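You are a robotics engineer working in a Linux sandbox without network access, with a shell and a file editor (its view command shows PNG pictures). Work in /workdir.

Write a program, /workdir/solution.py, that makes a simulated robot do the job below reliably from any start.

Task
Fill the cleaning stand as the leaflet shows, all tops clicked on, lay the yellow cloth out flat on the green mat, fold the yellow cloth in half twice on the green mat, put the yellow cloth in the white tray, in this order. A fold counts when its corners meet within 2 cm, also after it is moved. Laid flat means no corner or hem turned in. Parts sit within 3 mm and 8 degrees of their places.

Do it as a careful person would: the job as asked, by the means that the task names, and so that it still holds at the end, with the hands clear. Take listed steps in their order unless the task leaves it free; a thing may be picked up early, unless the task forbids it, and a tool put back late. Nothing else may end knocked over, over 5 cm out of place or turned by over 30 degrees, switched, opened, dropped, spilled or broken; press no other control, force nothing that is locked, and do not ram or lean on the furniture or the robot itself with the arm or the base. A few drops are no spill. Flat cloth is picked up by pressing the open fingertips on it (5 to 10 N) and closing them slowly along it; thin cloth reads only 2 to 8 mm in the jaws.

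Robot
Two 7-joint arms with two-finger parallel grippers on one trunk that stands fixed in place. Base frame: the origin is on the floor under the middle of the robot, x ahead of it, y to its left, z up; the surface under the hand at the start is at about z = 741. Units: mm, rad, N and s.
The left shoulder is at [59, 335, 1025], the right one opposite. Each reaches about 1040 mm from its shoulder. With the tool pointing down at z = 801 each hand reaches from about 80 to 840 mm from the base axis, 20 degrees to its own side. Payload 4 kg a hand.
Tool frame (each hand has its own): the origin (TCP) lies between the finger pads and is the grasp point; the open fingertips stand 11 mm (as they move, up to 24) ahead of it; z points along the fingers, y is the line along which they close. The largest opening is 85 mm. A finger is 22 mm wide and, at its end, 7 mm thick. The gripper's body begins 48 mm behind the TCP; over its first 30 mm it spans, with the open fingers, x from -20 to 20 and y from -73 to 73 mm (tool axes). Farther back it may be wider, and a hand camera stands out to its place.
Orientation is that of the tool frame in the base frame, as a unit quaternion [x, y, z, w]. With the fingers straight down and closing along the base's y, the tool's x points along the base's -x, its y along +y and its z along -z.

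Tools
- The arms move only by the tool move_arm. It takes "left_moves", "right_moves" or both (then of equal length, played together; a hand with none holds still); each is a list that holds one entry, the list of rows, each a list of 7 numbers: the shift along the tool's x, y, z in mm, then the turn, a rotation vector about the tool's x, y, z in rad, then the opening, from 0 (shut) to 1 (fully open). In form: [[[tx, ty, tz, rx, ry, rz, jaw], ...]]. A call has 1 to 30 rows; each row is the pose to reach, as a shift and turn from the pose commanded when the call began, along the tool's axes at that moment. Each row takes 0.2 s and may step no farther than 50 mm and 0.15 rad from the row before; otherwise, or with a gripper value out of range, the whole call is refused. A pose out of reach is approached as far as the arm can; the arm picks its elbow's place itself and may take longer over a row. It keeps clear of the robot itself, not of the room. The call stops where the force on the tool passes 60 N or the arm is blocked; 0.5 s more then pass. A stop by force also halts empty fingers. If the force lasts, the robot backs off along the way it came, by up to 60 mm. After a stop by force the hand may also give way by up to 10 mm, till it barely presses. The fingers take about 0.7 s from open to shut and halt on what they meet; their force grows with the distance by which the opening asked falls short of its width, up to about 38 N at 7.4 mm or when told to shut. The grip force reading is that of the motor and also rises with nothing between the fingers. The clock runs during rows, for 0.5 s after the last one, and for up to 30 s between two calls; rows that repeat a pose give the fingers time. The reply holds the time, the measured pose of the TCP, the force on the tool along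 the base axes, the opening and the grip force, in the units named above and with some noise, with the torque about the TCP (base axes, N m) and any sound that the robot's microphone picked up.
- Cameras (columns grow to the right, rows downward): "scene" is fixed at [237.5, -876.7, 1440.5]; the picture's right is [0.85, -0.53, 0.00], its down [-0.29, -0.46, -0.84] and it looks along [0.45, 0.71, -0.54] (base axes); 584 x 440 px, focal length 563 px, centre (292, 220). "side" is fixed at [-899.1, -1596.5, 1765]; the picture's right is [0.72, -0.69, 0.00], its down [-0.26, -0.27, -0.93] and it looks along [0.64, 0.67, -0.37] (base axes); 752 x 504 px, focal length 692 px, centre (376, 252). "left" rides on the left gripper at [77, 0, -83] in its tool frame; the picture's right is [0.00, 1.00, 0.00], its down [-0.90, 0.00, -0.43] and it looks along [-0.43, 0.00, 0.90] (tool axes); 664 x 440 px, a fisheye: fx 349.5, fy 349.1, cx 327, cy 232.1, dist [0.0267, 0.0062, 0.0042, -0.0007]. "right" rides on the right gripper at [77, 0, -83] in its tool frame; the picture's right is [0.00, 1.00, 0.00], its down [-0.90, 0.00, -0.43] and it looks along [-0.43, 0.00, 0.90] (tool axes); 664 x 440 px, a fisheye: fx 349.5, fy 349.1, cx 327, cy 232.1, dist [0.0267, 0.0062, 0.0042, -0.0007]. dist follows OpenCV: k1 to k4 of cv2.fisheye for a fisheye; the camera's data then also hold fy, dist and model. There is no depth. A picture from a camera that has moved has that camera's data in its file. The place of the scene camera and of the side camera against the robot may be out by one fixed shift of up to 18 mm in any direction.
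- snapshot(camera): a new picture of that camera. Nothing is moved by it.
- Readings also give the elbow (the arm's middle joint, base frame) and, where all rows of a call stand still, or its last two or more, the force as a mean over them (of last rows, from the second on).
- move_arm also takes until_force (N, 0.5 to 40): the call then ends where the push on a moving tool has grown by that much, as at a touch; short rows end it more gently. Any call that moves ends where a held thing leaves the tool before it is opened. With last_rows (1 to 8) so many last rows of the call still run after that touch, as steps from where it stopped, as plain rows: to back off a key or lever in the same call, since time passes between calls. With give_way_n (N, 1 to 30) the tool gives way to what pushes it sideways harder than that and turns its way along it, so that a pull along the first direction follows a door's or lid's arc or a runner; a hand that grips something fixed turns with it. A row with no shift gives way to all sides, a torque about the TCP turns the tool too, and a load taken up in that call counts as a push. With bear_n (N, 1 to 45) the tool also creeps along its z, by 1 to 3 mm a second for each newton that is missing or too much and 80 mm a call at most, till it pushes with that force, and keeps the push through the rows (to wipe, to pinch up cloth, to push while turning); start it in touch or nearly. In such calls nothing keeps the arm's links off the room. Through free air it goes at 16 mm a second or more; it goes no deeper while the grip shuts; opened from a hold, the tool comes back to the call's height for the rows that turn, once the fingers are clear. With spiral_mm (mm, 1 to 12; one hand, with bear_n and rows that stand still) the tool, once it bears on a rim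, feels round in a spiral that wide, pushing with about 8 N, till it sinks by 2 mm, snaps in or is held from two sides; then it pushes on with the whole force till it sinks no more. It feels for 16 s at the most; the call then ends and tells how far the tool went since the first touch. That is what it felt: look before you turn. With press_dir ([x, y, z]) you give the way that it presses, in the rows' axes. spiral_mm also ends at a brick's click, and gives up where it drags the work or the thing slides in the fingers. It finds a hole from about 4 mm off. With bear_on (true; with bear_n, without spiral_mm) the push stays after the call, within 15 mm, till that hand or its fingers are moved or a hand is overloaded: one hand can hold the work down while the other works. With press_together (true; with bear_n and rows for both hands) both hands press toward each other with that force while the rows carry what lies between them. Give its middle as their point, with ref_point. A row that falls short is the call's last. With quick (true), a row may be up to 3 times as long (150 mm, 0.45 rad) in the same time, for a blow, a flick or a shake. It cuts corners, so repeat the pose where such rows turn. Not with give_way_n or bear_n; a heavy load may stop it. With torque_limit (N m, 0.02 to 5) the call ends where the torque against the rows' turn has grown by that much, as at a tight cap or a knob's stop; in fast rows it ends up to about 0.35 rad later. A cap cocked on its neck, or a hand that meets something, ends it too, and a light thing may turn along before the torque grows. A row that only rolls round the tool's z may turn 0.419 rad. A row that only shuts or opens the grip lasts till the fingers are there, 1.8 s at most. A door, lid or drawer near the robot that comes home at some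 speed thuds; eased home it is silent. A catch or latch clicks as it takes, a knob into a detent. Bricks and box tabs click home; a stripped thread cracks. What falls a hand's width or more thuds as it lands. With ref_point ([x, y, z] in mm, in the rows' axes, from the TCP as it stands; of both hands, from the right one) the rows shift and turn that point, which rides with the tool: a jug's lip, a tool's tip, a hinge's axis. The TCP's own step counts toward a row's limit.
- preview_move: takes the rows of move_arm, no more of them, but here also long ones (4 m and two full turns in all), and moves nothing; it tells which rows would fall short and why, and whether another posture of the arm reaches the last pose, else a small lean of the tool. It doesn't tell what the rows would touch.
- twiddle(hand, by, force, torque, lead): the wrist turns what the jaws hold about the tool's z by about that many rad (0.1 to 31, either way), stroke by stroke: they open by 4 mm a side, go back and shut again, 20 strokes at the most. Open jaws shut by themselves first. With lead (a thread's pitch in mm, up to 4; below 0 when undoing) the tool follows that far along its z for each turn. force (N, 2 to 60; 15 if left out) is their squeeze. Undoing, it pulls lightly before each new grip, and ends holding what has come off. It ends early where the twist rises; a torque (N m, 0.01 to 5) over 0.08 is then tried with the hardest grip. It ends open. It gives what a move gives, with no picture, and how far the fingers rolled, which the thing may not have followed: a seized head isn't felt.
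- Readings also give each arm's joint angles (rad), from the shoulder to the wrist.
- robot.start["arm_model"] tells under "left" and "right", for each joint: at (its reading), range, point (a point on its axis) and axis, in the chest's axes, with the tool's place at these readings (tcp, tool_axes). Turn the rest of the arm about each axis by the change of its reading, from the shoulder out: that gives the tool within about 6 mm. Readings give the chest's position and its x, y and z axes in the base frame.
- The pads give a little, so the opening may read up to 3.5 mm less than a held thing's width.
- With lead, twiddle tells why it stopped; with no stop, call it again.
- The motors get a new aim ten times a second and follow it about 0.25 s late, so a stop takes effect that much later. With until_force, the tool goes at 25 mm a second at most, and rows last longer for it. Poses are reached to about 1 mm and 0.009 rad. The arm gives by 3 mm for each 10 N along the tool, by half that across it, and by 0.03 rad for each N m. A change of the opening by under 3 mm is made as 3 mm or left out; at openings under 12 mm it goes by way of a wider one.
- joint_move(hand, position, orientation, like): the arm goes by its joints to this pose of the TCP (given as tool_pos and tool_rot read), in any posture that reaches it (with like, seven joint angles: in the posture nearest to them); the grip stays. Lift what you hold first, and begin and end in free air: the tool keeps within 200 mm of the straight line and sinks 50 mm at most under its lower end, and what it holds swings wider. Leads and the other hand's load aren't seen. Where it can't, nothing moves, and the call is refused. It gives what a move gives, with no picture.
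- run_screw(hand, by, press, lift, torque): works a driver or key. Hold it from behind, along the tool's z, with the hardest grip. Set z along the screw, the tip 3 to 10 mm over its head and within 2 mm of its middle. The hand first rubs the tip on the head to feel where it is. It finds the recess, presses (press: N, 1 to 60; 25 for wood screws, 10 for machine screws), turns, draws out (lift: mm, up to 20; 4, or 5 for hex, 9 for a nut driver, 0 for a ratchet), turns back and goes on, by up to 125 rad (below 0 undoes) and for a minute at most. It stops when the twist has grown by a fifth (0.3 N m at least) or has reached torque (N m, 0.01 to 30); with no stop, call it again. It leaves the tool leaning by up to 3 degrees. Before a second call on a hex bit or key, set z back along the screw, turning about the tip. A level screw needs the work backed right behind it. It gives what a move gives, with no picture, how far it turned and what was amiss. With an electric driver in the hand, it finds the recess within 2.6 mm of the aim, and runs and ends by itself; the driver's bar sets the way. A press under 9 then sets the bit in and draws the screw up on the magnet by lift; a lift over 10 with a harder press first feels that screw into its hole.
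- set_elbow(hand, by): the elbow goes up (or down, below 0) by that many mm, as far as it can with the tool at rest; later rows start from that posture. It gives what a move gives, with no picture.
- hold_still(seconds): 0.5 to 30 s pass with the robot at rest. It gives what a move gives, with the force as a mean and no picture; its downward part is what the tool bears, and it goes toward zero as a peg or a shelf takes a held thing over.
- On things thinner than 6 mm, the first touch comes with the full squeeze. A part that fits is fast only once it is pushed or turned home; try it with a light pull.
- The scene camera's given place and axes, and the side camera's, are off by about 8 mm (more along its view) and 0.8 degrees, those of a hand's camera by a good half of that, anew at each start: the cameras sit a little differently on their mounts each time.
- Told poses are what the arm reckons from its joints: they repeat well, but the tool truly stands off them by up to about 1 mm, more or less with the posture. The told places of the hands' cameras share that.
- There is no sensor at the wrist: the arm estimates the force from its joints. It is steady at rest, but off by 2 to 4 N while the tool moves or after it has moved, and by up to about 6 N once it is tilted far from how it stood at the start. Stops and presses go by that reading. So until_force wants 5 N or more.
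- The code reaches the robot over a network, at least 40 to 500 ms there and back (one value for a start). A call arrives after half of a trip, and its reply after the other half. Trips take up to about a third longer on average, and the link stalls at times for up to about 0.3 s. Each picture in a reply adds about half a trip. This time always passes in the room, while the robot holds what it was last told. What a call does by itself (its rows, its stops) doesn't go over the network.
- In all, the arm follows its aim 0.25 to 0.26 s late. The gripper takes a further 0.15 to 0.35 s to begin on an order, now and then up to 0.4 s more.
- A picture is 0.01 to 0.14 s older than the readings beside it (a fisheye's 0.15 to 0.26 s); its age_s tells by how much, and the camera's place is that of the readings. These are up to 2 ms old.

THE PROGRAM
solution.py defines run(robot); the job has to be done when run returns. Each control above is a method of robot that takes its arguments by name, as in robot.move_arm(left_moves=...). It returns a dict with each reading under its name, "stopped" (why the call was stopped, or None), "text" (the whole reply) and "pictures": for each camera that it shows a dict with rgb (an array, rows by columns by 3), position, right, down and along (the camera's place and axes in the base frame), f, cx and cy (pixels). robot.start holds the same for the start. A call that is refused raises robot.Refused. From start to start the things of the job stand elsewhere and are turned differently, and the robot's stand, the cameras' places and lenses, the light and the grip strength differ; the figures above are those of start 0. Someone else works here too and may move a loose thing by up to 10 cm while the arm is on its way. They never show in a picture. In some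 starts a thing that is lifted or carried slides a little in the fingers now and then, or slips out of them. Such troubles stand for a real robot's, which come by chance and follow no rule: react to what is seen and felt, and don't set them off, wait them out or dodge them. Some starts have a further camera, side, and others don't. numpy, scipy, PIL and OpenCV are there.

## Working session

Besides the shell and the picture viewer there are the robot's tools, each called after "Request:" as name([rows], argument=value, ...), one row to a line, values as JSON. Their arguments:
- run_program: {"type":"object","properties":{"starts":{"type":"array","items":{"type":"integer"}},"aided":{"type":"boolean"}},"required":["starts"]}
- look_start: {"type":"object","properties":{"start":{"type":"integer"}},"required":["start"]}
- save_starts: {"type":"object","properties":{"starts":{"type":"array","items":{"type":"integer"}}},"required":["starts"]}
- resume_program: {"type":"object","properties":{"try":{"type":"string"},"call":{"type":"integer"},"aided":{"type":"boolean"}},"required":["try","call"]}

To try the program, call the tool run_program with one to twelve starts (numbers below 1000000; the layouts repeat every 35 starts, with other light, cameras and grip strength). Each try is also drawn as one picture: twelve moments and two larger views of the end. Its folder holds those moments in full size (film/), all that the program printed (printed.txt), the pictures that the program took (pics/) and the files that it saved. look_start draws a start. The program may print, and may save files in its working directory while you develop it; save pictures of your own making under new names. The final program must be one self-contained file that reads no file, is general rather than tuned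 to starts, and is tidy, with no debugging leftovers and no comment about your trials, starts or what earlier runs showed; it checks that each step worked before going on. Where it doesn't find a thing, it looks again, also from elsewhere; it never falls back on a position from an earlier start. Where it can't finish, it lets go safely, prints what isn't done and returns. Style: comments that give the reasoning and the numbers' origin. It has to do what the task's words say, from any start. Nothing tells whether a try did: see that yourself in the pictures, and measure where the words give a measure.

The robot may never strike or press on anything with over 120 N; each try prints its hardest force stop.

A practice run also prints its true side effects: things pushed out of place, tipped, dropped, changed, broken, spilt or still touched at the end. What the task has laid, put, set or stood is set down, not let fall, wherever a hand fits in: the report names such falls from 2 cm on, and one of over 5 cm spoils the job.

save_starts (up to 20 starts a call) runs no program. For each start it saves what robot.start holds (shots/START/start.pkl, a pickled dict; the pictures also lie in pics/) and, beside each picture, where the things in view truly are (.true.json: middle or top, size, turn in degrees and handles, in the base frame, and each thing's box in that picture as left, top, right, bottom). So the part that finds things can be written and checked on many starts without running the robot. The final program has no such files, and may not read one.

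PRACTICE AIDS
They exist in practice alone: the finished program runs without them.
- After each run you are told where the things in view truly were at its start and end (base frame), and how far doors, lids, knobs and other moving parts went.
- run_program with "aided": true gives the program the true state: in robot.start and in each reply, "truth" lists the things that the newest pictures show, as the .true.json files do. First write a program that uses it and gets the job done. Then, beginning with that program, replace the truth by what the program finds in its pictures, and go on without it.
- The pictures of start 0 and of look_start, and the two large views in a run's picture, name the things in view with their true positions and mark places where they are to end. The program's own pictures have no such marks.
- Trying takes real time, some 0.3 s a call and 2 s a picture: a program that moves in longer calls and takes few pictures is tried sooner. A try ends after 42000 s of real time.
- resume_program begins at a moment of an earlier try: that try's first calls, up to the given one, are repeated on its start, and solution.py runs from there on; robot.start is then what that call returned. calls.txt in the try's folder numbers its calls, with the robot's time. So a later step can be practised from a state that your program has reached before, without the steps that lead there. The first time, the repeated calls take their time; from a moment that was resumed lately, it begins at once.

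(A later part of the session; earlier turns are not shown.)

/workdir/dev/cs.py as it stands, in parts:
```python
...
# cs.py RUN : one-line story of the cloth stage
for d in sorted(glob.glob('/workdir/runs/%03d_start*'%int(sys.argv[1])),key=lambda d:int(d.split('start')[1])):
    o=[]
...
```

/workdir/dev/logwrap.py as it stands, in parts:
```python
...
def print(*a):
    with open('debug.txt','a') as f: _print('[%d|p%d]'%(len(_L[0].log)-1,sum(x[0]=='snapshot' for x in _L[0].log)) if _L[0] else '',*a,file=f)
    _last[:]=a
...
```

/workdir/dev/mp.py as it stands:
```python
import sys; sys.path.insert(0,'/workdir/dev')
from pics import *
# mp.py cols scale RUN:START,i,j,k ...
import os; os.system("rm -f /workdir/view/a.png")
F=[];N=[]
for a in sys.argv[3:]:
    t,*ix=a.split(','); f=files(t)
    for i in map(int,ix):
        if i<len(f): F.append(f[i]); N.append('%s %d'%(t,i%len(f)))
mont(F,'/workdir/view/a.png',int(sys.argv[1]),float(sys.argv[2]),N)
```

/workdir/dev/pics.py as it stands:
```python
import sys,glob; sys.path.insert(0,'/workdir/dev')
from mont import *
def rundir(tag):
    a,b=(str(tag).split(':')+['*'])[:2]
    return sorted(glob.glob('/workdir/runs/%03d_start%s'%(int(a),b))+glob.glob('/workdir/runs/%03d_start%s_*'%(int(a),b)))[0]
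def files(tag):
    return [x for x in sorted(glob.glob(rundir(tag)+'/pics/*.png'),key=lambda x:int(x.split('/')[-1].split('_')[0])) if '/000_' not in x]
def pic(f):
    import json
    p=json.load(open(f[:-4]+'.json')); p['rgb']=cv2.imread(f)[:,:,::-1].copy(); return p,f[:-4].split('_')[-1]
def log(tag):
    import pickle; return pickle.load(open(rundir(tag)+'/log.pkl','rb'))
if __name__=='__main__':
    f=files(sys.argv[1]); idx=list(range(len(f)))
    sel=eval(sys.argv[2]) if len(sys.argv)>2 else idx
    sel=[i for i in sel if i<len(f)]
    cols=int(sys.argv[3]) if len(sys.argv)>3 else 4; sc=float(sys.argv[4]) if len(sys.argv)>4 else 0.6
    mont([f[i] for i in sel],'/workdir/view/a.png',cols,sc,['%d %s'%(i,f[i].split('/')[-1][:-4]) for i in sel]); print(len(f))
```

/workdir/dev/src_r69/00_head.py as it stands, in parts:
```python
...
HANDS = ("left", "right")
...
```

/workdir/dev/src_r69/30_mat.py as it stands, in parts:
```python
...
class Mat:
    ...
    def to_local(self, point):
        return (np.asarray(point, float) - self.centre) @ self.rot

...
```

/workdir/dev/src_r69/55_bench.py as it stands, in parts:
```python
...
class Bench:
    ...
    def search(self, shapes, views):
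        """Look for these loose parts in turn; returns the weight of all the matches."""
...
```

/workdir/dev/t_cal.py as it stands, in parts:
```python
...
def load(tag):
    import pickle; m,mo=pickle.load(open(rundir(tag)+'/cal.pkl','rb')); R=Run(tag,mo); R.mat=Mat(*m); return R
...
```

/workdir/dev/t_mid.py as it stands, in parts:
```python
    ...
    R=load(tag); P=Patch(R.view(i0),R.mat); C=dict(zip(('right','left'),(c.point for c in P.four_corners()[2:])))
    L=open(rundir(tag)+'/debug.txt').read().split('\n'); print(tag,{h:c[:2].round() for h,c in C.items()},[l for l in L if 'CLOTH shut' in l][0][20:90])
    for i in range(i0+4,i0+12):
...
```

```bash
cd /workdir && grep -hE 'faces|flipped \[\(' runs/069_start*/debug.txt runs/062_start*/debug.txt | sed 's/array//g' | cut -c1-140; cd dev; python3 mp.py 3 0.8 69:60,92,93,94 69:59,127,128,129 69:59,131,132,134
```

```text
[533|p119] faces [(3.2, 4.2), (2.9, 3.7)]
[535|p120] flipped [(2.9, ([-3. ,  2.2, -2.2])), (2.9, ([-2. , -1.1,  3. ]))]
[480|p102] faces [(3.1, 3.3), (3.1, 4.1)]
[482|p103] flipped [(3.1, ([1.7, 1.1, 1.3])), (2.7, ([ 0.3, -1.8,  0.7]))]
[783|p171] faces [(3.3, 2.3), (2.2, 14.5)]
[785|p172] flipped [(3.3, ([-4.9, -0.3, -0.5])), (2.2, ([0.4, 1.6, 4. ]))]
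[554|p125] faces [(2.9, 12.4), (2.9, 3.0)]
[556|p126] flipped [(2.9, ([-2.5, -2.3,  2.2])), (2.9, ([ 2.4,  0.2, -0.9]))]
[633|p136] faces [(3.3, 4.8), (3.5, 0.4)]
[657|p140] faces [(3.3, 3.3), (2.9, 4.7)]
[659|p141] flipped [(3.3, ([ 2.9, -1.6,  2.4])), (2.9, ([ 1.9, -1.5,  1.2]))]
[438|p96] faces [(3.2, 2.2), (3.2, 1.4)]
[440|p97] flipped [(3.2, ([-2.6, -0.2, -1.6])), (3.2, ([ 1.9, -2.4,  0.5]))]
[493|p110] faces [(2.7, 13.7), (2.7, 6.1)]
[495|p111] flipped [(2.7, ([-0.2,  0.1, -1. ])), (2.7, ([-0.7, -2.4,  1.8]))]
[701|p145] faces [(4.0, 1.0), (12.4, 0.0)]
[724|p149] faces [(3.6, 1.5), (3.6, 0.4)]
[747|p153] faces [(3.6, 1.3), (2.9, 11.6)]
[749|p154] flipped [(3.2, ([3.5, 0. , 2.3])), (2.9, ([-0.1, -1.1,  0.5]))]
[871|p180] faces [(2.4, 21.3), (2.4, 17.6)]
[873|p181] flipped [(2.4, ([-2.3,  1.7,  1.1])), (2.4, ([ 3.6, -0.9,  0.8]))]
[479|p103] faces [(2.8, 8.9), (2.8, 10.6)]
[481|p104] flipped [(2.8, ([-0.5,  1. ,  0.3])), (2.4, ([-1.3, -2. , -0.3]))]
[567|p129] faces [(3.6, 1.1), (2.4, 15.0)]
[591|p133] faces [(3.1, 7.9), (2.4, 18.8)]
[593|p134] flipped [(3.6, ([0.8, 3. , 0.9])), (2.4, ([ 1.1, -1.1, -1. ]))]
[431|p94] faces [(2.2, 44.3), (4.1, 0.1)]
[454|p98] faces [(2.2, 43.1), (3.0, 3.4)]
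[478|p102] faces [(2.2, 44.8), (3.7, 0.5)]
[781|p180] faces [(3.0, 15.7), (3.0, 11.3)]
[783|p181] flipped [(2.2, ([-0.1, -2.5,  1.2])), (3.0, ([-2.3, -1.4,  0.4]))]
[488|p103] faces [(3.2, 2.4), (3.2, 2.4)]
[490|p104] flipped [(2.9, ([ 0.2, -4.4, -1.7])), (3.2, ([-2.3,  0.6, -0.8]))]
[573|p130] faces [(3.2, 2.6), (2.8, 10.4)]
[575|p131] flipped [(3.2, ([ 1.7, -1.3, -0.3])), (2.8, ([-0.5,  0.3,  0.6]))]
[552|p125] faces [(3.2, 2.1), (3.2, 2.2)]
[554|p126] flipped [(3.2, ([-4.7, -0.4,  1.8])), (3.2, ([-0.8,  3.1,  0.2]))]
[472|p100] faces [(3.1, 2.2), (3.1, 2.3)]
[474|p101] flipped [(3.1, ([-1.9,  2.5,  1.8])), (3.1, ([ 1.7,  2.6, -0.2]))]
[700|p171] faces [(2.9, 6.1), (2.9, 13.5)]
[702|p172] flipped [(2.9, ([ 0.3, -3.5,  1.2])), (2.9, ([-0.9,  2.6,  0.7]))]
[525|p120] faces [(3.2, 3.8), (2.4, 12.3)]
[527|p121] flipped [(3.2, ([-1.5,  2.5,  4.6])), (2.4, ([ 0.7, -2.3, -1. ]))]
[604|p136] faces [(2.4, 17.9), (3.3, 49.7)]
[606|p137] flipped [(2.7, ([-1.4, -1.3,  1.7])), (3.3, ([-2.2,  1.4, -0.3]))]
[591|p131] faces [(3.6, 1.7), (2.9, 12.9)]
[593|p132] flipped [(3.1, ([-0.9,  0.4, -0.9])), (2.9, ([2.3, 2.6, 0.3]))]
[557|p126] faces [(2.7, 4.4), (2.7, 11.0)]
[559|p127] flipped [(2.7, ([ 1. , -0.4, -1.3])), (2.7, ([ 3.8, -0.9,  0.4]))]
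[572|p125] faces [(3.2, 4.3), (2.3, 18.0)]
[574|p126] flipped [(2.9, ([-1.1,  0. ,  3.4])), (2.3, ([-0.4,  0.6,  0.1]))]
[547|p118] faces [(3.2, 1.3), (2.1, 10.9)]
[549|p119] flipped [(3.2, ([ 0.1, -2.5,  1. ])), (2.8, ([-2.5,  1.3, -0.6]))]
[755|p159] faces [(9.9, 1.3), (2.3, 15.6)]
[757|p160] flipped [(3.2, ([ 0.7, -1. ,  0.2])), (2.3, ([-1.6,  2.1, -1.2]))]
```

View /workdir/view/a.png

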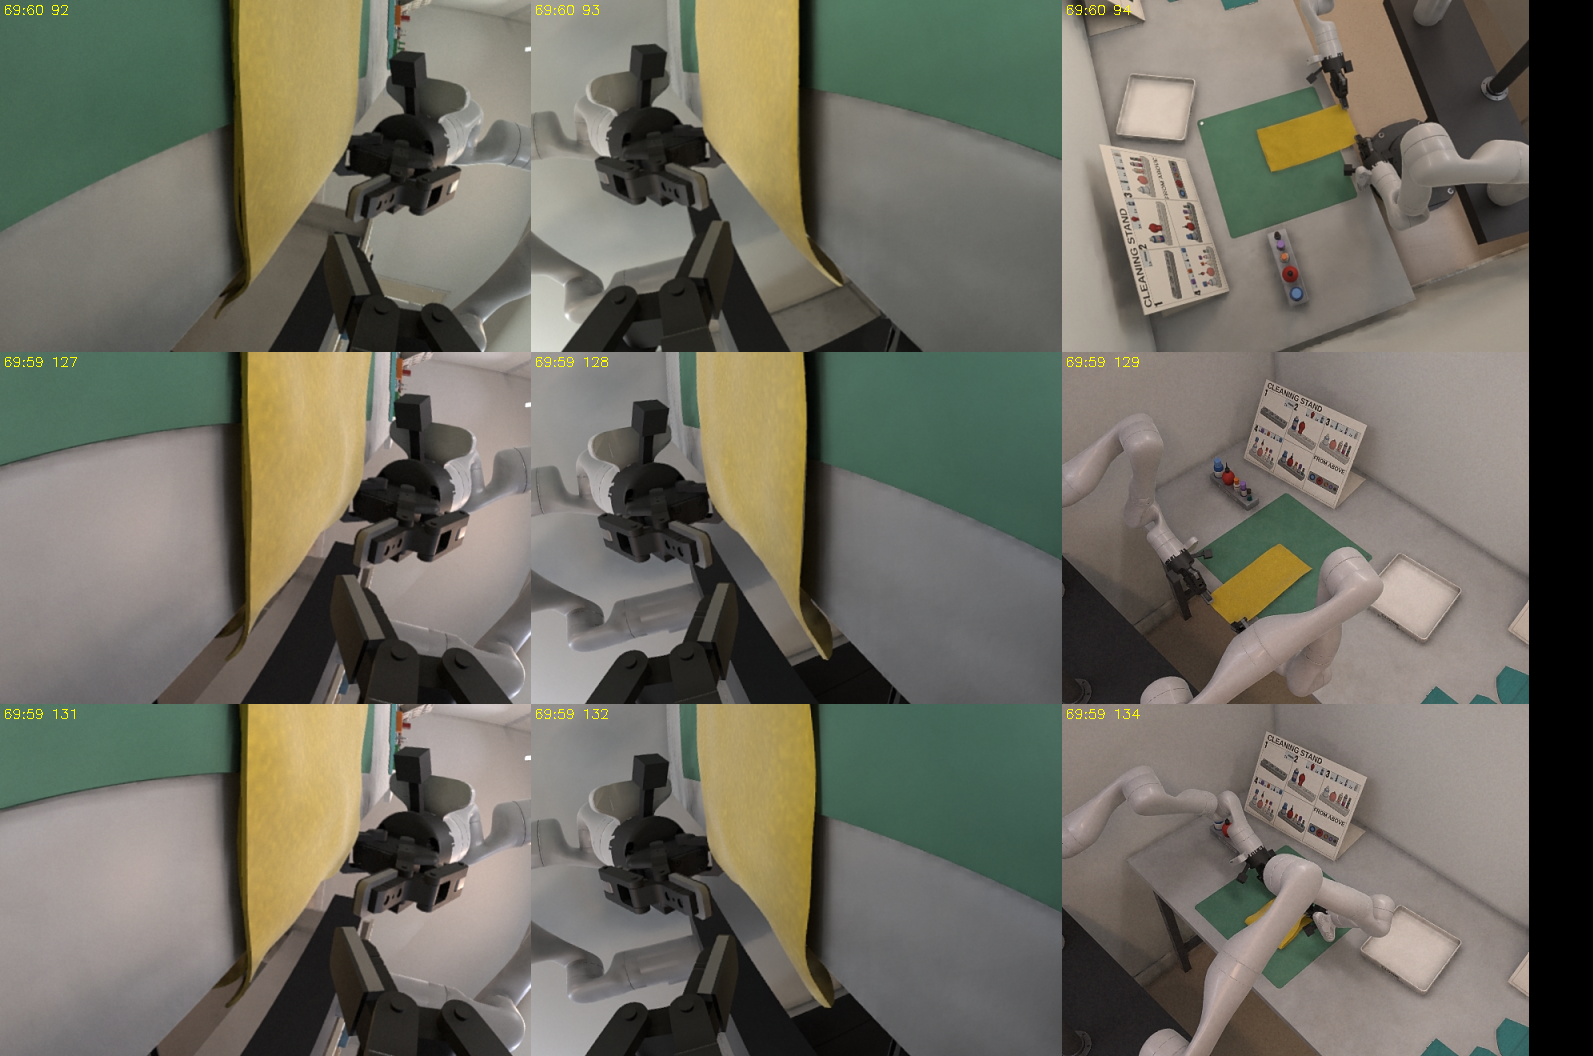

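```bash
cd /workdir/dev && cat t_f2b.py pics.py mp.py top.py; cat t_tow3.py
```

```text
from t_cal import *
import re,ast,glob
np.set_printoptions(precision=0,suppress=True,linewidth=220)
for d in sorted(glob.glob('/workdir/runs/0[4-9][0-9]_start*')):
    r,s=re.findall(r'(\d+)_start(\d+)',d)[0]; tag='%d:%s'%(int(r),s)
    if int(r)!=int(sys.argv[1]): continue
    D=open(d+'/debug.txt').read().split('\n'); R=load(tag)
    for k,l in enumerate(D):
        if '] faces' not in l: continue
        c=[x for x in D[k:] if 'CLOTH  [' in x]; b=[x for x in D[:k] if 'CLOTH  [' in x]
        if not c: continue
        def get(x):
            m,p=map(int,re.match(r'\[(\d+)\|p(\d+)',x).groups())
            return p-1,Patch(R.view(p-1),R.mat),np.array(ast.literal_eval(re.search(r'\[\[.*\]\]',x).group()))
        p0,P0,C0=get(b[-1]); p1,P1,C1=get(c[0])
        K0=np.array([c.point for c in P0.four_corners()]); K1=np.array([c.point for c in P1.four_corners()])
        o=K0[3]; far=C0[:,0]>-100
        f=lambda a:str(np.round(a[...,:2]).astype(int).tolist()).replace(' ','')
        print(tag,p0,p1,'S%.0f'%max(norm(a-b) for a in C1 for b in C1),'lower0',f(C0[far]-o),'near0',f(C0[~far]-o),'lower',f(C1[far]-o),'upper',f(C1[~far]-o),'z',C1[:,2].max(),'| strip',f(K0-o),'| now',f(K1-o))
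import sys,glob; sys.path.insert(0,'/workdir/dev')
from mont import *
def rundir(tag):
    a,b=(str(tag).split(':')+['*'])[:2]
    return sorted(glob.glob('/workdir/runs/%03d_start%s'%(int(a),b))+glob.glob('/workdir/runs/%03d_start%s_*'%(int(a),b)))[0]
def files(tag):
    return [x for x in sorted(glob.glob(rundir(tag)+'/pics/*.png'),key=lambda x:int(x.split('/')[-1].split('_')[0])) if '/000_' not in x]
def pic(f):
    import json
    p=json.load(open(f[:-4]+'.json')); p['rgb']=cv2.imread(f)[:,:,::-1].copy(); return p,f[:-4].split('_')[-1]
def log(tag):
    import pickle; return pickle.load(open(rundir(tag)+'/log.pkl','rb'))
if __name__=='__main__':
    f=files(sys.argv[1]); idx=list(range(len(f)))
    sel=eval(sys.argv[2]) if len(sys.argv)>2 else idx
    sel=[i for i in sel if i<len(f)]
    cols=int(sys.argv[3]) if len(sys.argv)>3 else 4; sc=float(sys.argv[4]) if len(sys.argv)>4 else 0.6
    mont([f[i] for i in sel],'/workdir/view/a.png',cols,sc,['%d %s'%(i,f[i].split('/')[-1][:-4]) for i in sel]); print(len(f))
import sys; sys.path.insert(0,'/workdir/dev')
from pics import *
# mp.py cols scale RUN:START,i,j,k ...
import os; os.system("rm -f /workdir/view/a.png")
F=[];N=[]
for a in sys.argv[3:]:
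    t,*ix=a.split(','); f=files(t)
    for i in map(int,ix):
        if i<len(f): F.append(f[i]); N.append('%s %d'%(t,i%len(f)))
mont(F,'/workdir/view/a.png',int(sys.argv[1]),float(sys.argv[2]),N)
from t_cal import *
import re,ast
# top.py COLS SIZE RUN:START,i,j  -> rectified top views centred on the cloth, true corners (red), next touch points (blue)
cols,S=int(sys.argv[1]),int(sys.argv[2]); T=[]
for a in sys.argv[3:]:
    tag,*ix=a.split(','); R=load(tag); L=open(rundir(tag)+'/debug.txt').read().split('\n'); off=0 if 'mat [' not in ''.join(L[:3]).replace('true mat','') else 1
    for i in ix:
        V=R.view(int(i))
        try: P=Patch(V,R.mat); c=P.box()[0]; ar=P.area/297**2
        except Trouble: c=np.zeros(3); ar=0
        u,v=np.meshgrid(np.linspace(210,-210,S),np.linspace(210,-210,S))
        g=c+np.dstack([v,u,0*u+1.5])
        im=np.ascontiguousarray(sample(V.rgb,V.project(R.mat.to_base(g)))[...,::-1]).astype(np.float32)
        im=np.clip(im+2.5*(im-cv2.GaussianBlur(im,(0,0),4))*(np.abs(im-cv2.GaussianBlur(im,(0,0),4)).max(axis=2,keepdims=True)<25),0,255).astype(np.uint8)
        px=lambda p:(int((210-(p[1]-c[1]))*S/420),int((210-(p[0]-c[0]))*S/420))
        k=[n for n,l in enumerate(L) if '|p%d] CLOTH  ['%(int(i)+off) in l]; txt=''
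        if k:
            for n,p in enumerate(ast.literal_eval(re.search(r'\[\[.*\]\]',L[k[0]]).group())): cv2.circle(im,px(p),3,(0,0,255),-1); cv2.putText(im,str(n),px(p),0,0.4,(0,0,200),1)
            for l in L[k[0]+1:]:
                if ' patch ' in l: txt+=' ->'+l.split()[3]; break
                if m:=re.search(r'(?:felt \w+|shut right) \[(.*?)\]',l): cv2.circle(im,px([float(x) for x in m[1].split()]),3,(255,0,0),-1)
                if 'pinched' in l: txt+=' '+'/'.join(re.findall(r"(?:right|left)'?,? ([\d.]+)",l))
        cv2.putText(im,'%s %s %.2f'%(tag,i,ar),(3,14),0,0.45,(0,0,255),1); cv2.putText(im,txt,(3,S-6),0,0.45,(0,0,255),1); T.append(im)
while len(T)%cols: T.append(0*T[0])
cv2.imwrite('/workdir/view/a.png',np.vstack([np.hstack(T[k:k+cols]) for k in range(0,len(T),cols)]))
from t_cal import *
import re,ast,glob
for d in sorted(glob.glob('/workdir/runs/0[4-9][0-9]_start*')):
    r,s=re.findall(r'(\d+)_start(\d+)',d)[0]; tag='%d:%s'%(int(r),s)
    if int(r)!=int(sys.argv[1]): continue
    try: D=open(d+'/debug.txt').read().split('\n')
    except: continue
    for k,l in enumerate(D):
        if '] tow [' not in l: continue
        n=int(re.match(r'\[(\d+)',l)[1]); L=log(tag); R=load(tag); tw=[float(x) for x in l.split('[')[2].strip(']').split()]
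        while L[n+1][0]=='move_arm' and L[n+1][2]['right_opening']<12: n+=1
        st=L[n][2]; rot=Rotation.from_quat(st['right_tool_rot']).as_matrix(); tip=R.mat.to_local(np.array(st['right_tool_pos'])+24*rot[:,2])
        c=[x for x in D[k:] if 'CLOTH  [' in x]
        if not c: continue
        C=np.array(ast.literal_eval(re.search(r'\[\[.*\]\]',c[0]).group()))
        m,p=map(int,re.match(r'\[(\d+)\|p(\d+)',c[0]).groups())
        def tr(upto):
            for x in L[upto::-1]:
                t=x[2].get('truth')
                if t:
                    for y in (t['things'] if isinstance(t,dict) else t):
                        if y['name']=='white tray': return y
        t0,t1=tr(int(re.match(r'\[(\d+)',l)[1])),tr(m)
        cen=R.mat.to_local(np.array(t1['centre'])); yaw=np.radians(t1['yaw'])-R.mat.yaw
        dg=np.radians(tw[2]); T=turn(dg*UP)
        P=Patch(R.view(p-1),R.mat); b=P.box()
        print(tag,np.round(tw),'tray moved',(np.array(t1['centre'])-t0['centre']).round(),'yawerr %.0f'%np.degrees(wrap(4*(yaw+np.pi/4-dg))/4),'tip',((tip-cen)@T)[:2].round(),'open',((C.mean(0)-cen)@T)[:2].round(),'z',C[:,2],'mid',((b[0]-cen)@T)[:2].round(),'askew %.0f'%np.degrees(wrap(4*(bearing(b[1])-yaw))/4),'in %.0f'%(square_radius(P.outline,at_height(cen,0),yaw)-106))
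```

```bash
cd /workdir/dev && cat > t_f2c.py <<'E'
from t_cal import *
import re,ast,glob
np.set_printoptions(precision=0,suppress=True,linewidth=220)
f=lambda a:str(np.round(a).astype(int).tolist()).replace(' ','')
for run in sys.argv[1:]:
  for d in sorted(glob.glob('/workdir/runs/%03d_start*'%int(run))):
    r,s=re.findall(r'(\d+)_start(\d+)',d)[0]; tag='%d:%s'%(int(r),s)
    D=open(d+'/debug.txt').read().split('\n'); R=load(tag); L=log(tag)
    for k,l in enumerate(D):
        if '] faces' not in l: continue
        n=int(re.match(r'\[(\d+)',l)[1]); st=L[n][2]
        while 'left_tool_pos' not in st: n-=1; st=L[n][2]
        tips={}
        for h in HANDS:
            rot=Rotation.from_quat(st[h+'_tool_rot']).as_matrix(); tips[h]=R.mat.to_local(np.array(st[h+'_tool_pos'])+24*rot[:,2])
        g=lambda x:np.array(ast.literal_eval(re.search(r'\[\[.*\]\]',x).group()))
        C=g([x for x in D[k:] if 'CLOTH shut' in x][0]); near=C[C[:,0]<-100]; C0=g([x for x in D[:k] if 'CLOTH  [' in x][-1])
        nx=[x for x in D[k+1:] if 'flipped [(' in x or 'TROUBLE' in x][0]
        print(tag,re.sub(r'[ \[\]]','',l.split('faces')[1]),'tipL',f(tips['left']),'near-tip',f(near-tips['left']),'before',f(C0[C0[:,0]<-100]-tips['left']),'far y',f(C0[C0[:,0]>-100][:,1]-tips['left'][1]),nx.split('] ')[1][:45] if 'TROUBLE' in nx else '')
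E
python3 t_f2c.py 62 69
```

```text
62:26 (3.2,2.4),(3.2,2.4) tipL [-267,19,4] near-tip [[3,15,7],[4,22,11]] before [[5,17,-13],[4,24,-7]] far y [11,10] 
62:30 (3.2,2.6),(2.8,10.4) tipL [-267,16,4] near-tip [[-5,12,5],[-3,17,9]] before [[-2,15,-16],[-1,22,-14]] far y [25,26] 
62:37 (3.2,2.1),(3.2,2.2) tipL [-267,17,4] near-tip [[-4,14,5],[-4,16,8]] before [[1,17,-21],[2,19,-19]] far y [24,26] 
62:38 (3.1,2.2),(3.1,2.3) tipL [-267,17,4] near-tip [[0,21,11],[-4,19,9]] before [[1,21,-15],[-2,20,-19]] far y [23,24] 
62:39 (2.9,6.1),(2.9,13.5) tipL [-268,20,4] near-tip [[4,7,4],[-3,19,10]] before [[6,7,-32],[0,20,-16]] far y [21,24] 
62:40 (3.2,3.8),(2.4,12.3) tipL [-267,19,4] near-tip [[-3,13,8],[-4,17,11]] before [[0,16,-19],[-2,21,-15]] far y [24,23] 
62:44 (2.4,17.9),(3.3,49.7) tipL [-267,19,4] near-tip [[9,0,-1],[-17,7,4]] before [[3,7,-31],[2,7,-29]] far y [24,24] 
62:45 (3.6,1.7),(2.9,12.9) tipL [-267,20,5] near-tip [[-1,19,9],[-5,21,11]] before [[2,21,-18],[-1,22,-18]] far y [22,24] 
62:46 (2.7,4.4),(2.7,11.0) tipL [-268,20,4] near-tip [[3,19,10],[1,17,8]] before [[4,20,-12],[2,19,-14]] far y [8,9] 
62:47 (3.2,4.3),(2.3,18.0) tipL [-267,20,4] near-tip [[-5,12,6],[-4,18,10]] before [[0,15,-15],[-1,22,-11]] far y [21,23] 
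62:48 (3.2,1.3),(2.1,10.9) tipL [-267,23,4] near-tip [[-1,11,5],[-8,4,1]] before [[0,12,-8],[-1,7,-25]] far y [18,19] 
62:48 (9.9,1.3),(2.3,15.6) tipL [-267,17,3] near-tip [[-5,15,10],[-1,12,5]] before [[-1,20,-12],[6,17,-18]] far y [23,24] 
69:49 (3.2,4.2),(2.9,3.7) tipL [-267,17,4] near-tip [[-6,9,4],[-3,15,8]] before [[0,12,-22],[1,22,-17]] far y [25,25] 
69:50 (3.1,3.3),(3.1,4.1) tipL [-266,19,4] near-tip [[-4,19,10],[-5,16,7]] before [[-2,19,-14],[-2,17,-19]] far y [26,25] 
69:51 (3.3,2.3),(2.2,14.5) tipL [-266,19,4] near-tip [[0,17,7],[-3,22,11]] before [[3,18,-19],[-1,23,-15]] far y [22,21] 
69:52 (2.9,12.4),(2.9,3.0) tipL [-267,17,4] near-tip [[-2,19,8],[-2,22,11]] before [[1,19,-17],[2,21,-16]] far y [26,26] 
69:53 (3.3,4.8),(3.5,0.4) tipL [-267,20,4] near-tip [[-3,14,5],[-2,20,10]] before [[2,14,-22],[1,20,-19]] far y [22,21] TROUBLE the cloth is not in the fingers
69:53 (3.3,3.3),(2.9,4.7) tipL [-267,20,3] near-tip [[-4,15,7],[-3,21,11]] before [[1,15,-20],[2,20,-19]] far y [22,21] 
69:54 (3.2,2.2),(3.2,1.4) tipL [-267,20,4] near-tip [[2,19,8],[-1,21,11]] before [[4,20,-14],[2,21,-15]] far y [19,21] 
69:55 (2.7,13.7),(2.7,6.1) tipL [-266,15,4] near-tip [[-5,20,11],[-7,14,6]] before [[-3,20,-18],[1,15,-25]] far y [27,28] 
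69:56 (4.0,1.0),(12.4,0.0) tipL [-267,13,4] near-tip [[-8,18,10],[-3,14,6]] before [[-6,24,-9],[5,21,-22]] far y [29,17] TROUBLE the cloth is not in the fingers
69:56 (3.6,1.5),(3.6,0.4) tipL [-266,12,4] near-tip [[-7,20,10],[-3,17,7]] before [[-7,23,-12],[4,19,-22]] far y [30,18] TROUBLE the cloth is not in the fingers
69:56 (3.6,1.3),(2.9,11.6) tipL [-266,11,3] near-tip [[-9,17,10],[-6,14,7]] before [[-6,23,-11],[5,20,-21]] far y [31,19] 
69:57 (2.4,21.3),(2.4,17.6) tipL [-267,19,3] near-tip [[-6,21,10],[1,21,9]] before [[-5,21,-12],[1,22,-10]] far y [21,24] 
69:58 (2.8,8.9),(2.8,10.6) tipL [-267,19,4] near-tip [[-5,12,7],[-11,6,3]] before [[-3,14,-11],[-6,7,-21]] far y [23,24] 
69:59 (3.6,1.1),(2.4,15.0) tipL [-267,18,3] near-tip [[-3,12,6],[-2,16,9]] before [[2,16,-19],[-1,20,-11]] far y [25,24] TROUBLE stopped in row 6 (left hand): the hel
69:59 (3.1,7.9),(2.4,18.8) tipL [-266,15,4] near-tip [[-4,16,5],[-4,18,9]] before [[1,18,-21],[-2,20,-13]] far y [28,27] 
69:60 (2.2,44.3),(4.1,0.1) tipL [-267,16,4] near-tip [[-2,15,7],[-5,20,12]] before [[1,17,-18],[-3,24,-15]] far y [25,26] TROUBLE the cloth is not in the fingers
69:60 (2.2,43.1),(3.0,3.4) tipL [-267,16,4] near-tip [[-2,15,8],[-5,20,12]] before [[1,17,-18],[-3,24,-16]] far y [25,26] TROUBLE stopped in row 3 (left hand): the hel
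69:60 (2.2,44.8),(3.7,0.5) tipL [-266,13,4] near-tip [[-3,18,9],[-5,21,12]] before [[1,19,-19],[-3,23,-16]] far y [28,29] TROUBLE the cloth is not in the fingers
69:60 (3.0,15.7),(3.0,11.3) tipL [-266,17,4] near-tip [[-5,21,11],[3,21,10]] before [[-6,20,-7],[5,22,-14]] far y [17,27] 
```

```bash
cd /workdir && for s in 49 50 51 52 53 54 55 56 57 58 60; do echo -n "$s "; grep 'CLOTH' runs/069_start$s/debug.txt | tail -1 | cut -c1-200; done; grep -E 'CLOTH  |felt|pinched|patch' runs/069_start60/debug.txt | tail -22 | head -12| cut -c1-200; cd dev; python3 top.py 4 400 69:56,136,142,159,165 69:60,171,177,186,192
```

```text
49 [580|p132] CLOTH  [[57, -338, 10], [52, -336, 7], [50, -340, 4], [49, -342, 3]] 0.26 t 1313.3
50 [527|p115] CLOTH  [[64, -298, 23], [65, -296, 25], [68, -300, 23], [63, -301, 22]] 0.26 t 1168.2
51 [830|p184] CLOTH  [[30, -345, 8], [25, -340, 7], [25, -340, 3], [22, -342, 2]] 0.27 t 1879.6
52 [601|p138] CLOTH  [[251, -183, 9], [248, -181, 8], [245, -182, 4], [244, -181, 3]] 0.26 t 1359.4
53 [704|p153] CLOTH  [[217, -245, 3], [214, -248, 8], [211, -246, 7], [218, -245, 4]] 0.25 t 1581.6
54 [485|p109] CLOTH  [[169, -288, 3], [165, -289, 9], [166, -285, 9], [171, -288, 5]] 0.26 t 1248.5
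55 [540|p123] CLOTH  [[147, -276, 5], [146, -275, 6], [150, -279, 11], [144, -277, 3]] 0.26 t 1288.8
56 [794|p166] CLOTH  [[149, -257, 19], [149, -267, 22], [147, -258, 3], [151, -267, 15]] 0.25 t 1864.2
57 [903|p190] CLOTH towed [[253, -223, 3], [251, -225, 7], [251, -220, 8], [242, -231, 7]] 0.23 t 2165.4
58 [526|p116] CLOTH  [[25, -345, 5], [30, -344, 7], [32, -341, 10], [22, -350, 4]] 0.26 t 1180.8
60 [828|p193] CLOTH  [[320, -180, 3], [297, -187, 8], [337, -182, 3], [324, -183, 4]] 0.26 t 2093.7
[703|p165] CLOTH  [[90, 100, 5], [-99, 193, 2], [-196, -77, 3], [87, -160, 2]] 0.89 t 1757.5
[712|p167] felt left [-69.9  170.46  -0.72] pitch 0.00
[714|p167] felt right [-159.76  -76.12   -0.77] pitch 0.00
[715|p167] pinched ('left', 2.2, np.float64(2.3)) ('right', 3.0, np.float64(2.3))
[726|p171] patch True 0.80 box [255. 296.] [272. 247. 295. 223.] [0.6 1.3 0.4 0.3]
[726|p171] CLOTH  [[-30, 137, 8], [-244, 122, -75], [-277, -147, 12], [-41, -155, 2]] 0.82 t 1817.2
[731|p171] felt left [-46.7  116.68   2.01] pitch 0.10
[738|p171] felt right [ -57.4  -134.68    2.05] pitch 0.30
[745|p172] patch True 1.00 box [301. 299.] [296. 300. 292. 298.] [0.4 0.4 0.3 0.4]
[745|p172] CLOTH  [[113, 143, 9], [-179, 155, 4], [-189, -139, 1], [107, -144, 2]] 1.0 t 1868.2
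[754|p174] felt left [-31.72 136.56  -0.69] pitch 0.00
[756|p174] felt right [ -40.02 -128.77   -1.12] pitch 0.00
```

View /workdir/view/a.png

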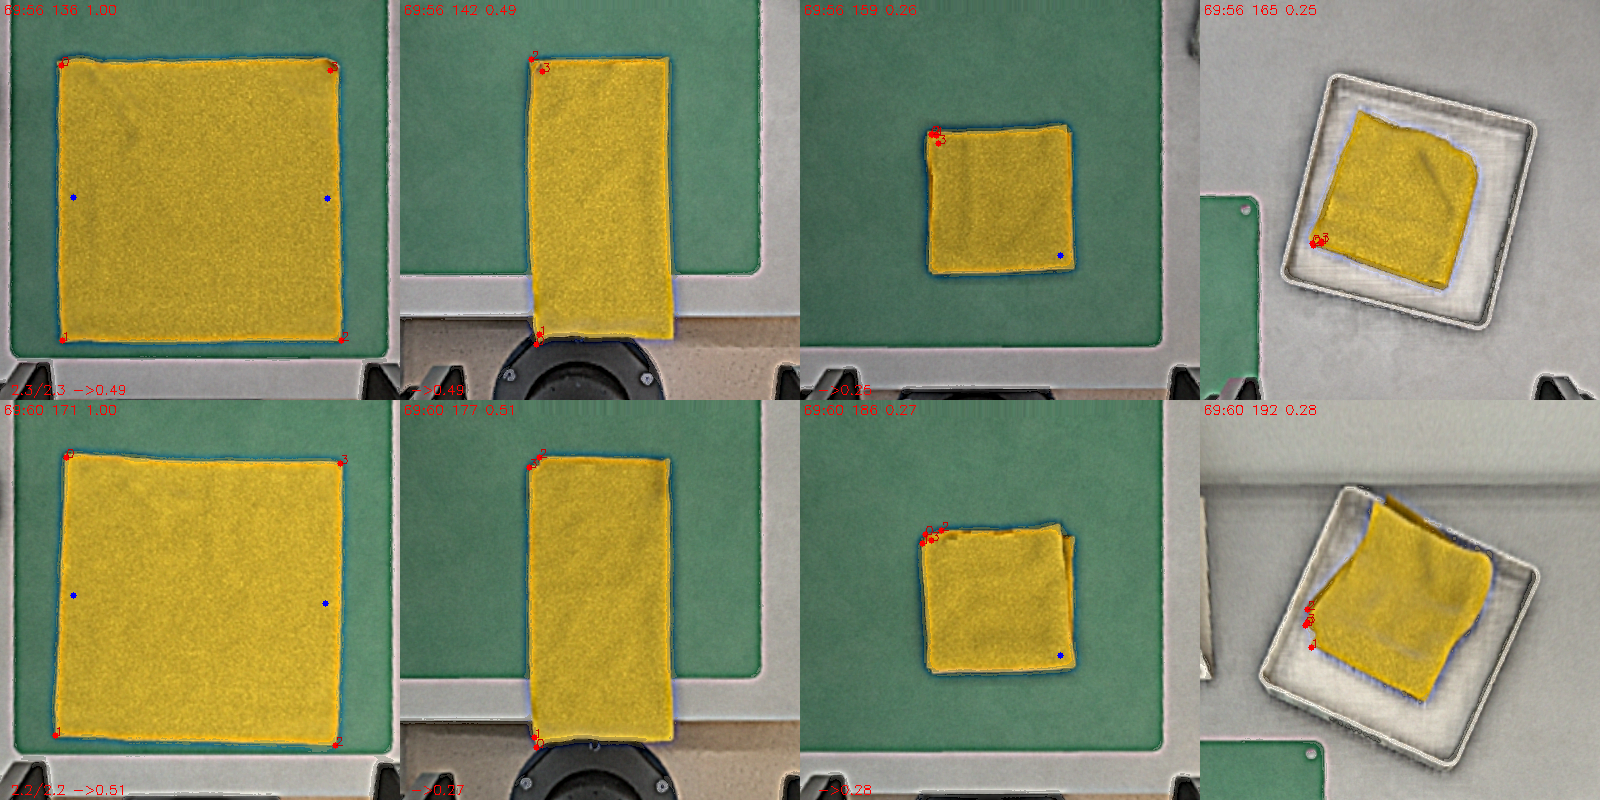

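```bash
cd /workdir/dev && python3 t_tow3.py 62; python3 t_tow3.py 69; for s in 49 50 51 52 53 54 55 56 57 58 60; do grep -E '\] towed' ../runs/069_start$s/debug.txt | sed "s/^/$s /"; done; cat t_cal.py
```

```text
62:26 [-135.  -51.  -99.] tray moved [0. 0. 0.] yawerr 0 tip [33.  2.] open [-94. -49.] z [19 21 18 17] mid [ -2. -15.] askew 19 in -2
62:30 [-133.  -51.  -22.] tray moved [0. 0. 0.] yawerr 0 tip [32.  1.] open [-103.    0.] z [9 7 5 3] mid [-1. -4.] askew -3 in -27
62:37 [-132.  -63.  -14.] tray moved [0. 0. 0.] yawerr -1 tip [34.  0.] open [-93.  24.] z [3 8 6 4] mid [7. 3.] askew -13 in -11
62:38 [-133.  -67.  -57.] tray moved [0. 0. 0.] yawerr 0 tip [34. -1.] open [-112.  -20.] z [5 6 8 4] mid [-10.  -9.] askew 6 in -11
62:40 [-134.  -71.  -28.] tray moved [0. 0. 0.] yawerr -0 tip [33. -1.] open [-111.  -18.] z [8 7 5 3] mid [ -9. -13.] askew 3 in -12
62:45 [-133.  -57.  -35.] tray moved [0. 0. 0.] yawerr 0 tip [35. -0.] open [-105.   -2.] z [ 3 11  5  5] mid [-3. -2.] askew -3 in -26
62:46 [-137.  -60.  -11.] tray moved [0. 0. 0.] yawerr -1 tip [35. -2.] open [-100.   -2.] z [3 5 7 9] mid [  5. -16.] askew -7 in -19
62:47 [-133.  -66.  -13.] tray moved [0. 0. 0.] yawerr 0 tip [34.  1.] open [-102.  -42.] z [26 27 24 24] mid [ -6. -25.] askew 11 in -2
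62:48 [-134.  -56.  -11.] tray moved [0. 0. 0.] yawerr -1 tip [31.  2.] open [-107.  -13.] z [ 4  7 13  3] mid [-6. -8.] askew 3 in -6
62:48 [-134.  -57.  -11.] tray moved [0. 0. 0.] yawerr -1 tip [32.  2.] open [-104.    8.] z [ 6 13  3  5] mid [-5.  0.] askew -7 in -21
69:49 [-133.  -70.  -21.] tray moved [0. 0. 0.] yawerr -0 tip [38.  4.] open [-105.  -34.] z [10  7  4  3] mid [ -5. -19.] askew 10 in -3
69:50 [-132.  -67.  -38.] tray moved [0. 0. 0.] yawerr -0 tip [37.  5.] open [-104.  -38.] z [23 25 23 22] mid [-10. -21.] askew 13 in 1
69:51 [-135.  -75.  -36.] tray moved [0. 0. 0.] yawerr -0 tip [37.  5.] open [-108.  -33.] z [8 7 3 2] mid [ -6. -17.] askew 9 in -4
69:52 [-132.  -38.  -77.] tray moved [0. 0. 0.] yawerr -0 tip [37.  6.] open [-98. -20.] z [9 8 4 3] mid [2. 5.] askew 13 in -12
69:53 [-132.  -51.  -28.] tray moved [0. 0. 0.] yawerr 0 tip [36.  6.] open [-99.  27.] z [3 8 7 4] mid [ 4. 10.] askew -10 in -9
69:54 [-133.  -59.  -12.] tray moved [0. 0. 0.] yawerr -0 tip [37.  4.] open [-94.  26.] z [3 9 9 5] mid [7. 7.] askew -11 in -10
69:55 [-132.  -56.  -38.] tray moved [0. 0. 0.] yawerr 0 tip [39.  7.] open [-103.  -18.] z [ 5  6 11  3] mid [-1. -7.] askew 7 in -19
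69:56 [-133.  -63.  -59.] tray moved [0. 0. 0.] yawerr 0 tip [36.  4.] open [-101.   17.] z [19 22  3 15] mid [-3. 12.] askew -5 in -13
69:58 [-132.  -77.  -32.] tray moved [0. 0. 0.] yawerr 0 tip [39.  5.] open [-101.  -16.] z [ 5  7 10  4] mid [ 1. -8.] askew 4 in -20
69:60 [-132.  -38.  -68.] tray moved [0. 0. 0.] yawerr -1 tip [38.  5.] open [-81.  49.] z [3 8 3 4] mid [19. 39.] askew -8 in 31
49 [564|p128] towed
50 [511|p111] towed
51 [814|p180] towed
52 [585|p134] towed
53 [688|p149] towed
54 [469|p105] towed
55 [524|p119] towed
56 [778|p162] towed
57 [902|p189] towed
58 [510|p112] towed
60 [812|p189] towed
import sys,time; sys.path.insert(0,'/workdir/dev')
from pics import *; from sol import *; from truth import truth
import sol
np.set_printoptions(precision=2,suppress=True,linewidth=200)
class Run:
    def __init__(s,tag,mo=None):
        s.tag=tag; s.f=files(tag); s.L=log(tag); s.st=[]; s.tr=[]; s.call=[]; last=s.L[0][2]; T={}
        for k,(n,kw,r) in enumerate(s.L):
            if 'time_s' in r: last=r
            t=r.get('truth') or []
            for x in (t['things'] if isinstance(t,dict) else t): T[x['name']]=x
            if n=='snapshot': s.st.append(last); s.tr.append(dict(T)); s.call.append(k)
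        s.mo=mo or {h:np.zeros(7) for h in HANDS}
    def view(s,i):
        p,h=pic(s.f[i]); r=s.st[i]
        return View(p,h,(np.array(r[h+'_tool_pos']),Rotation.from_quat(r[h+'_tool_rot']).as_matrix()),r[h+'_opening'],s.mo[h])
    def cal(s,sel=range(12),verbose=False):
        V=[s.view(i) for i in sel]; t=time.time(); s.mat,s.mo=calibrate(V,rough_mat(V,741)); mat,mo=s.mat,s.mo
        if verbose: print(s.tag,mat.centre,'%.2f %.2f'%(np.degrees(mat.yaw),mat.half*2),*[np.r_[mo[h][:3],np.degrees(mo[h][3:6]),100*mo[h][6]] for h in HANDS],'med %.2f'%np.median(abs(calibrate.fit.fun)),'%.1fs'%(time.time()-t))
        return s
NAMES=dict(zip(['screen spray bottle','dust blower bulb','glue remover bottle','swab tube','lens brush','spray cap','blower nozzle','dropper cap','swab cap'],[SPRAY,BULB,GLUE,TUBE,BRUSH,SPRAY_CAP,NOZZLE,DROPPER_CAP,SWAB_CAP]))
sol.ERR=lambda p:''; sol.TRUE=lambda p:''
def load(tag):
    import pickle; m,mo=pickle.load(open(rundir(tag)+'/cal.pkl','rb')); R=Run(tag,mo); R.mat=Mat(*m); return R
sol.BAD=lambda p:False
```

```bash
cd /workdir/dev && python3 mp.py 4 0.6 69:49,128 69:50,111 69:52,134 69:53,149 69:54,105 69:57,189 69:60,189,190
```

```text
(no output)
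```

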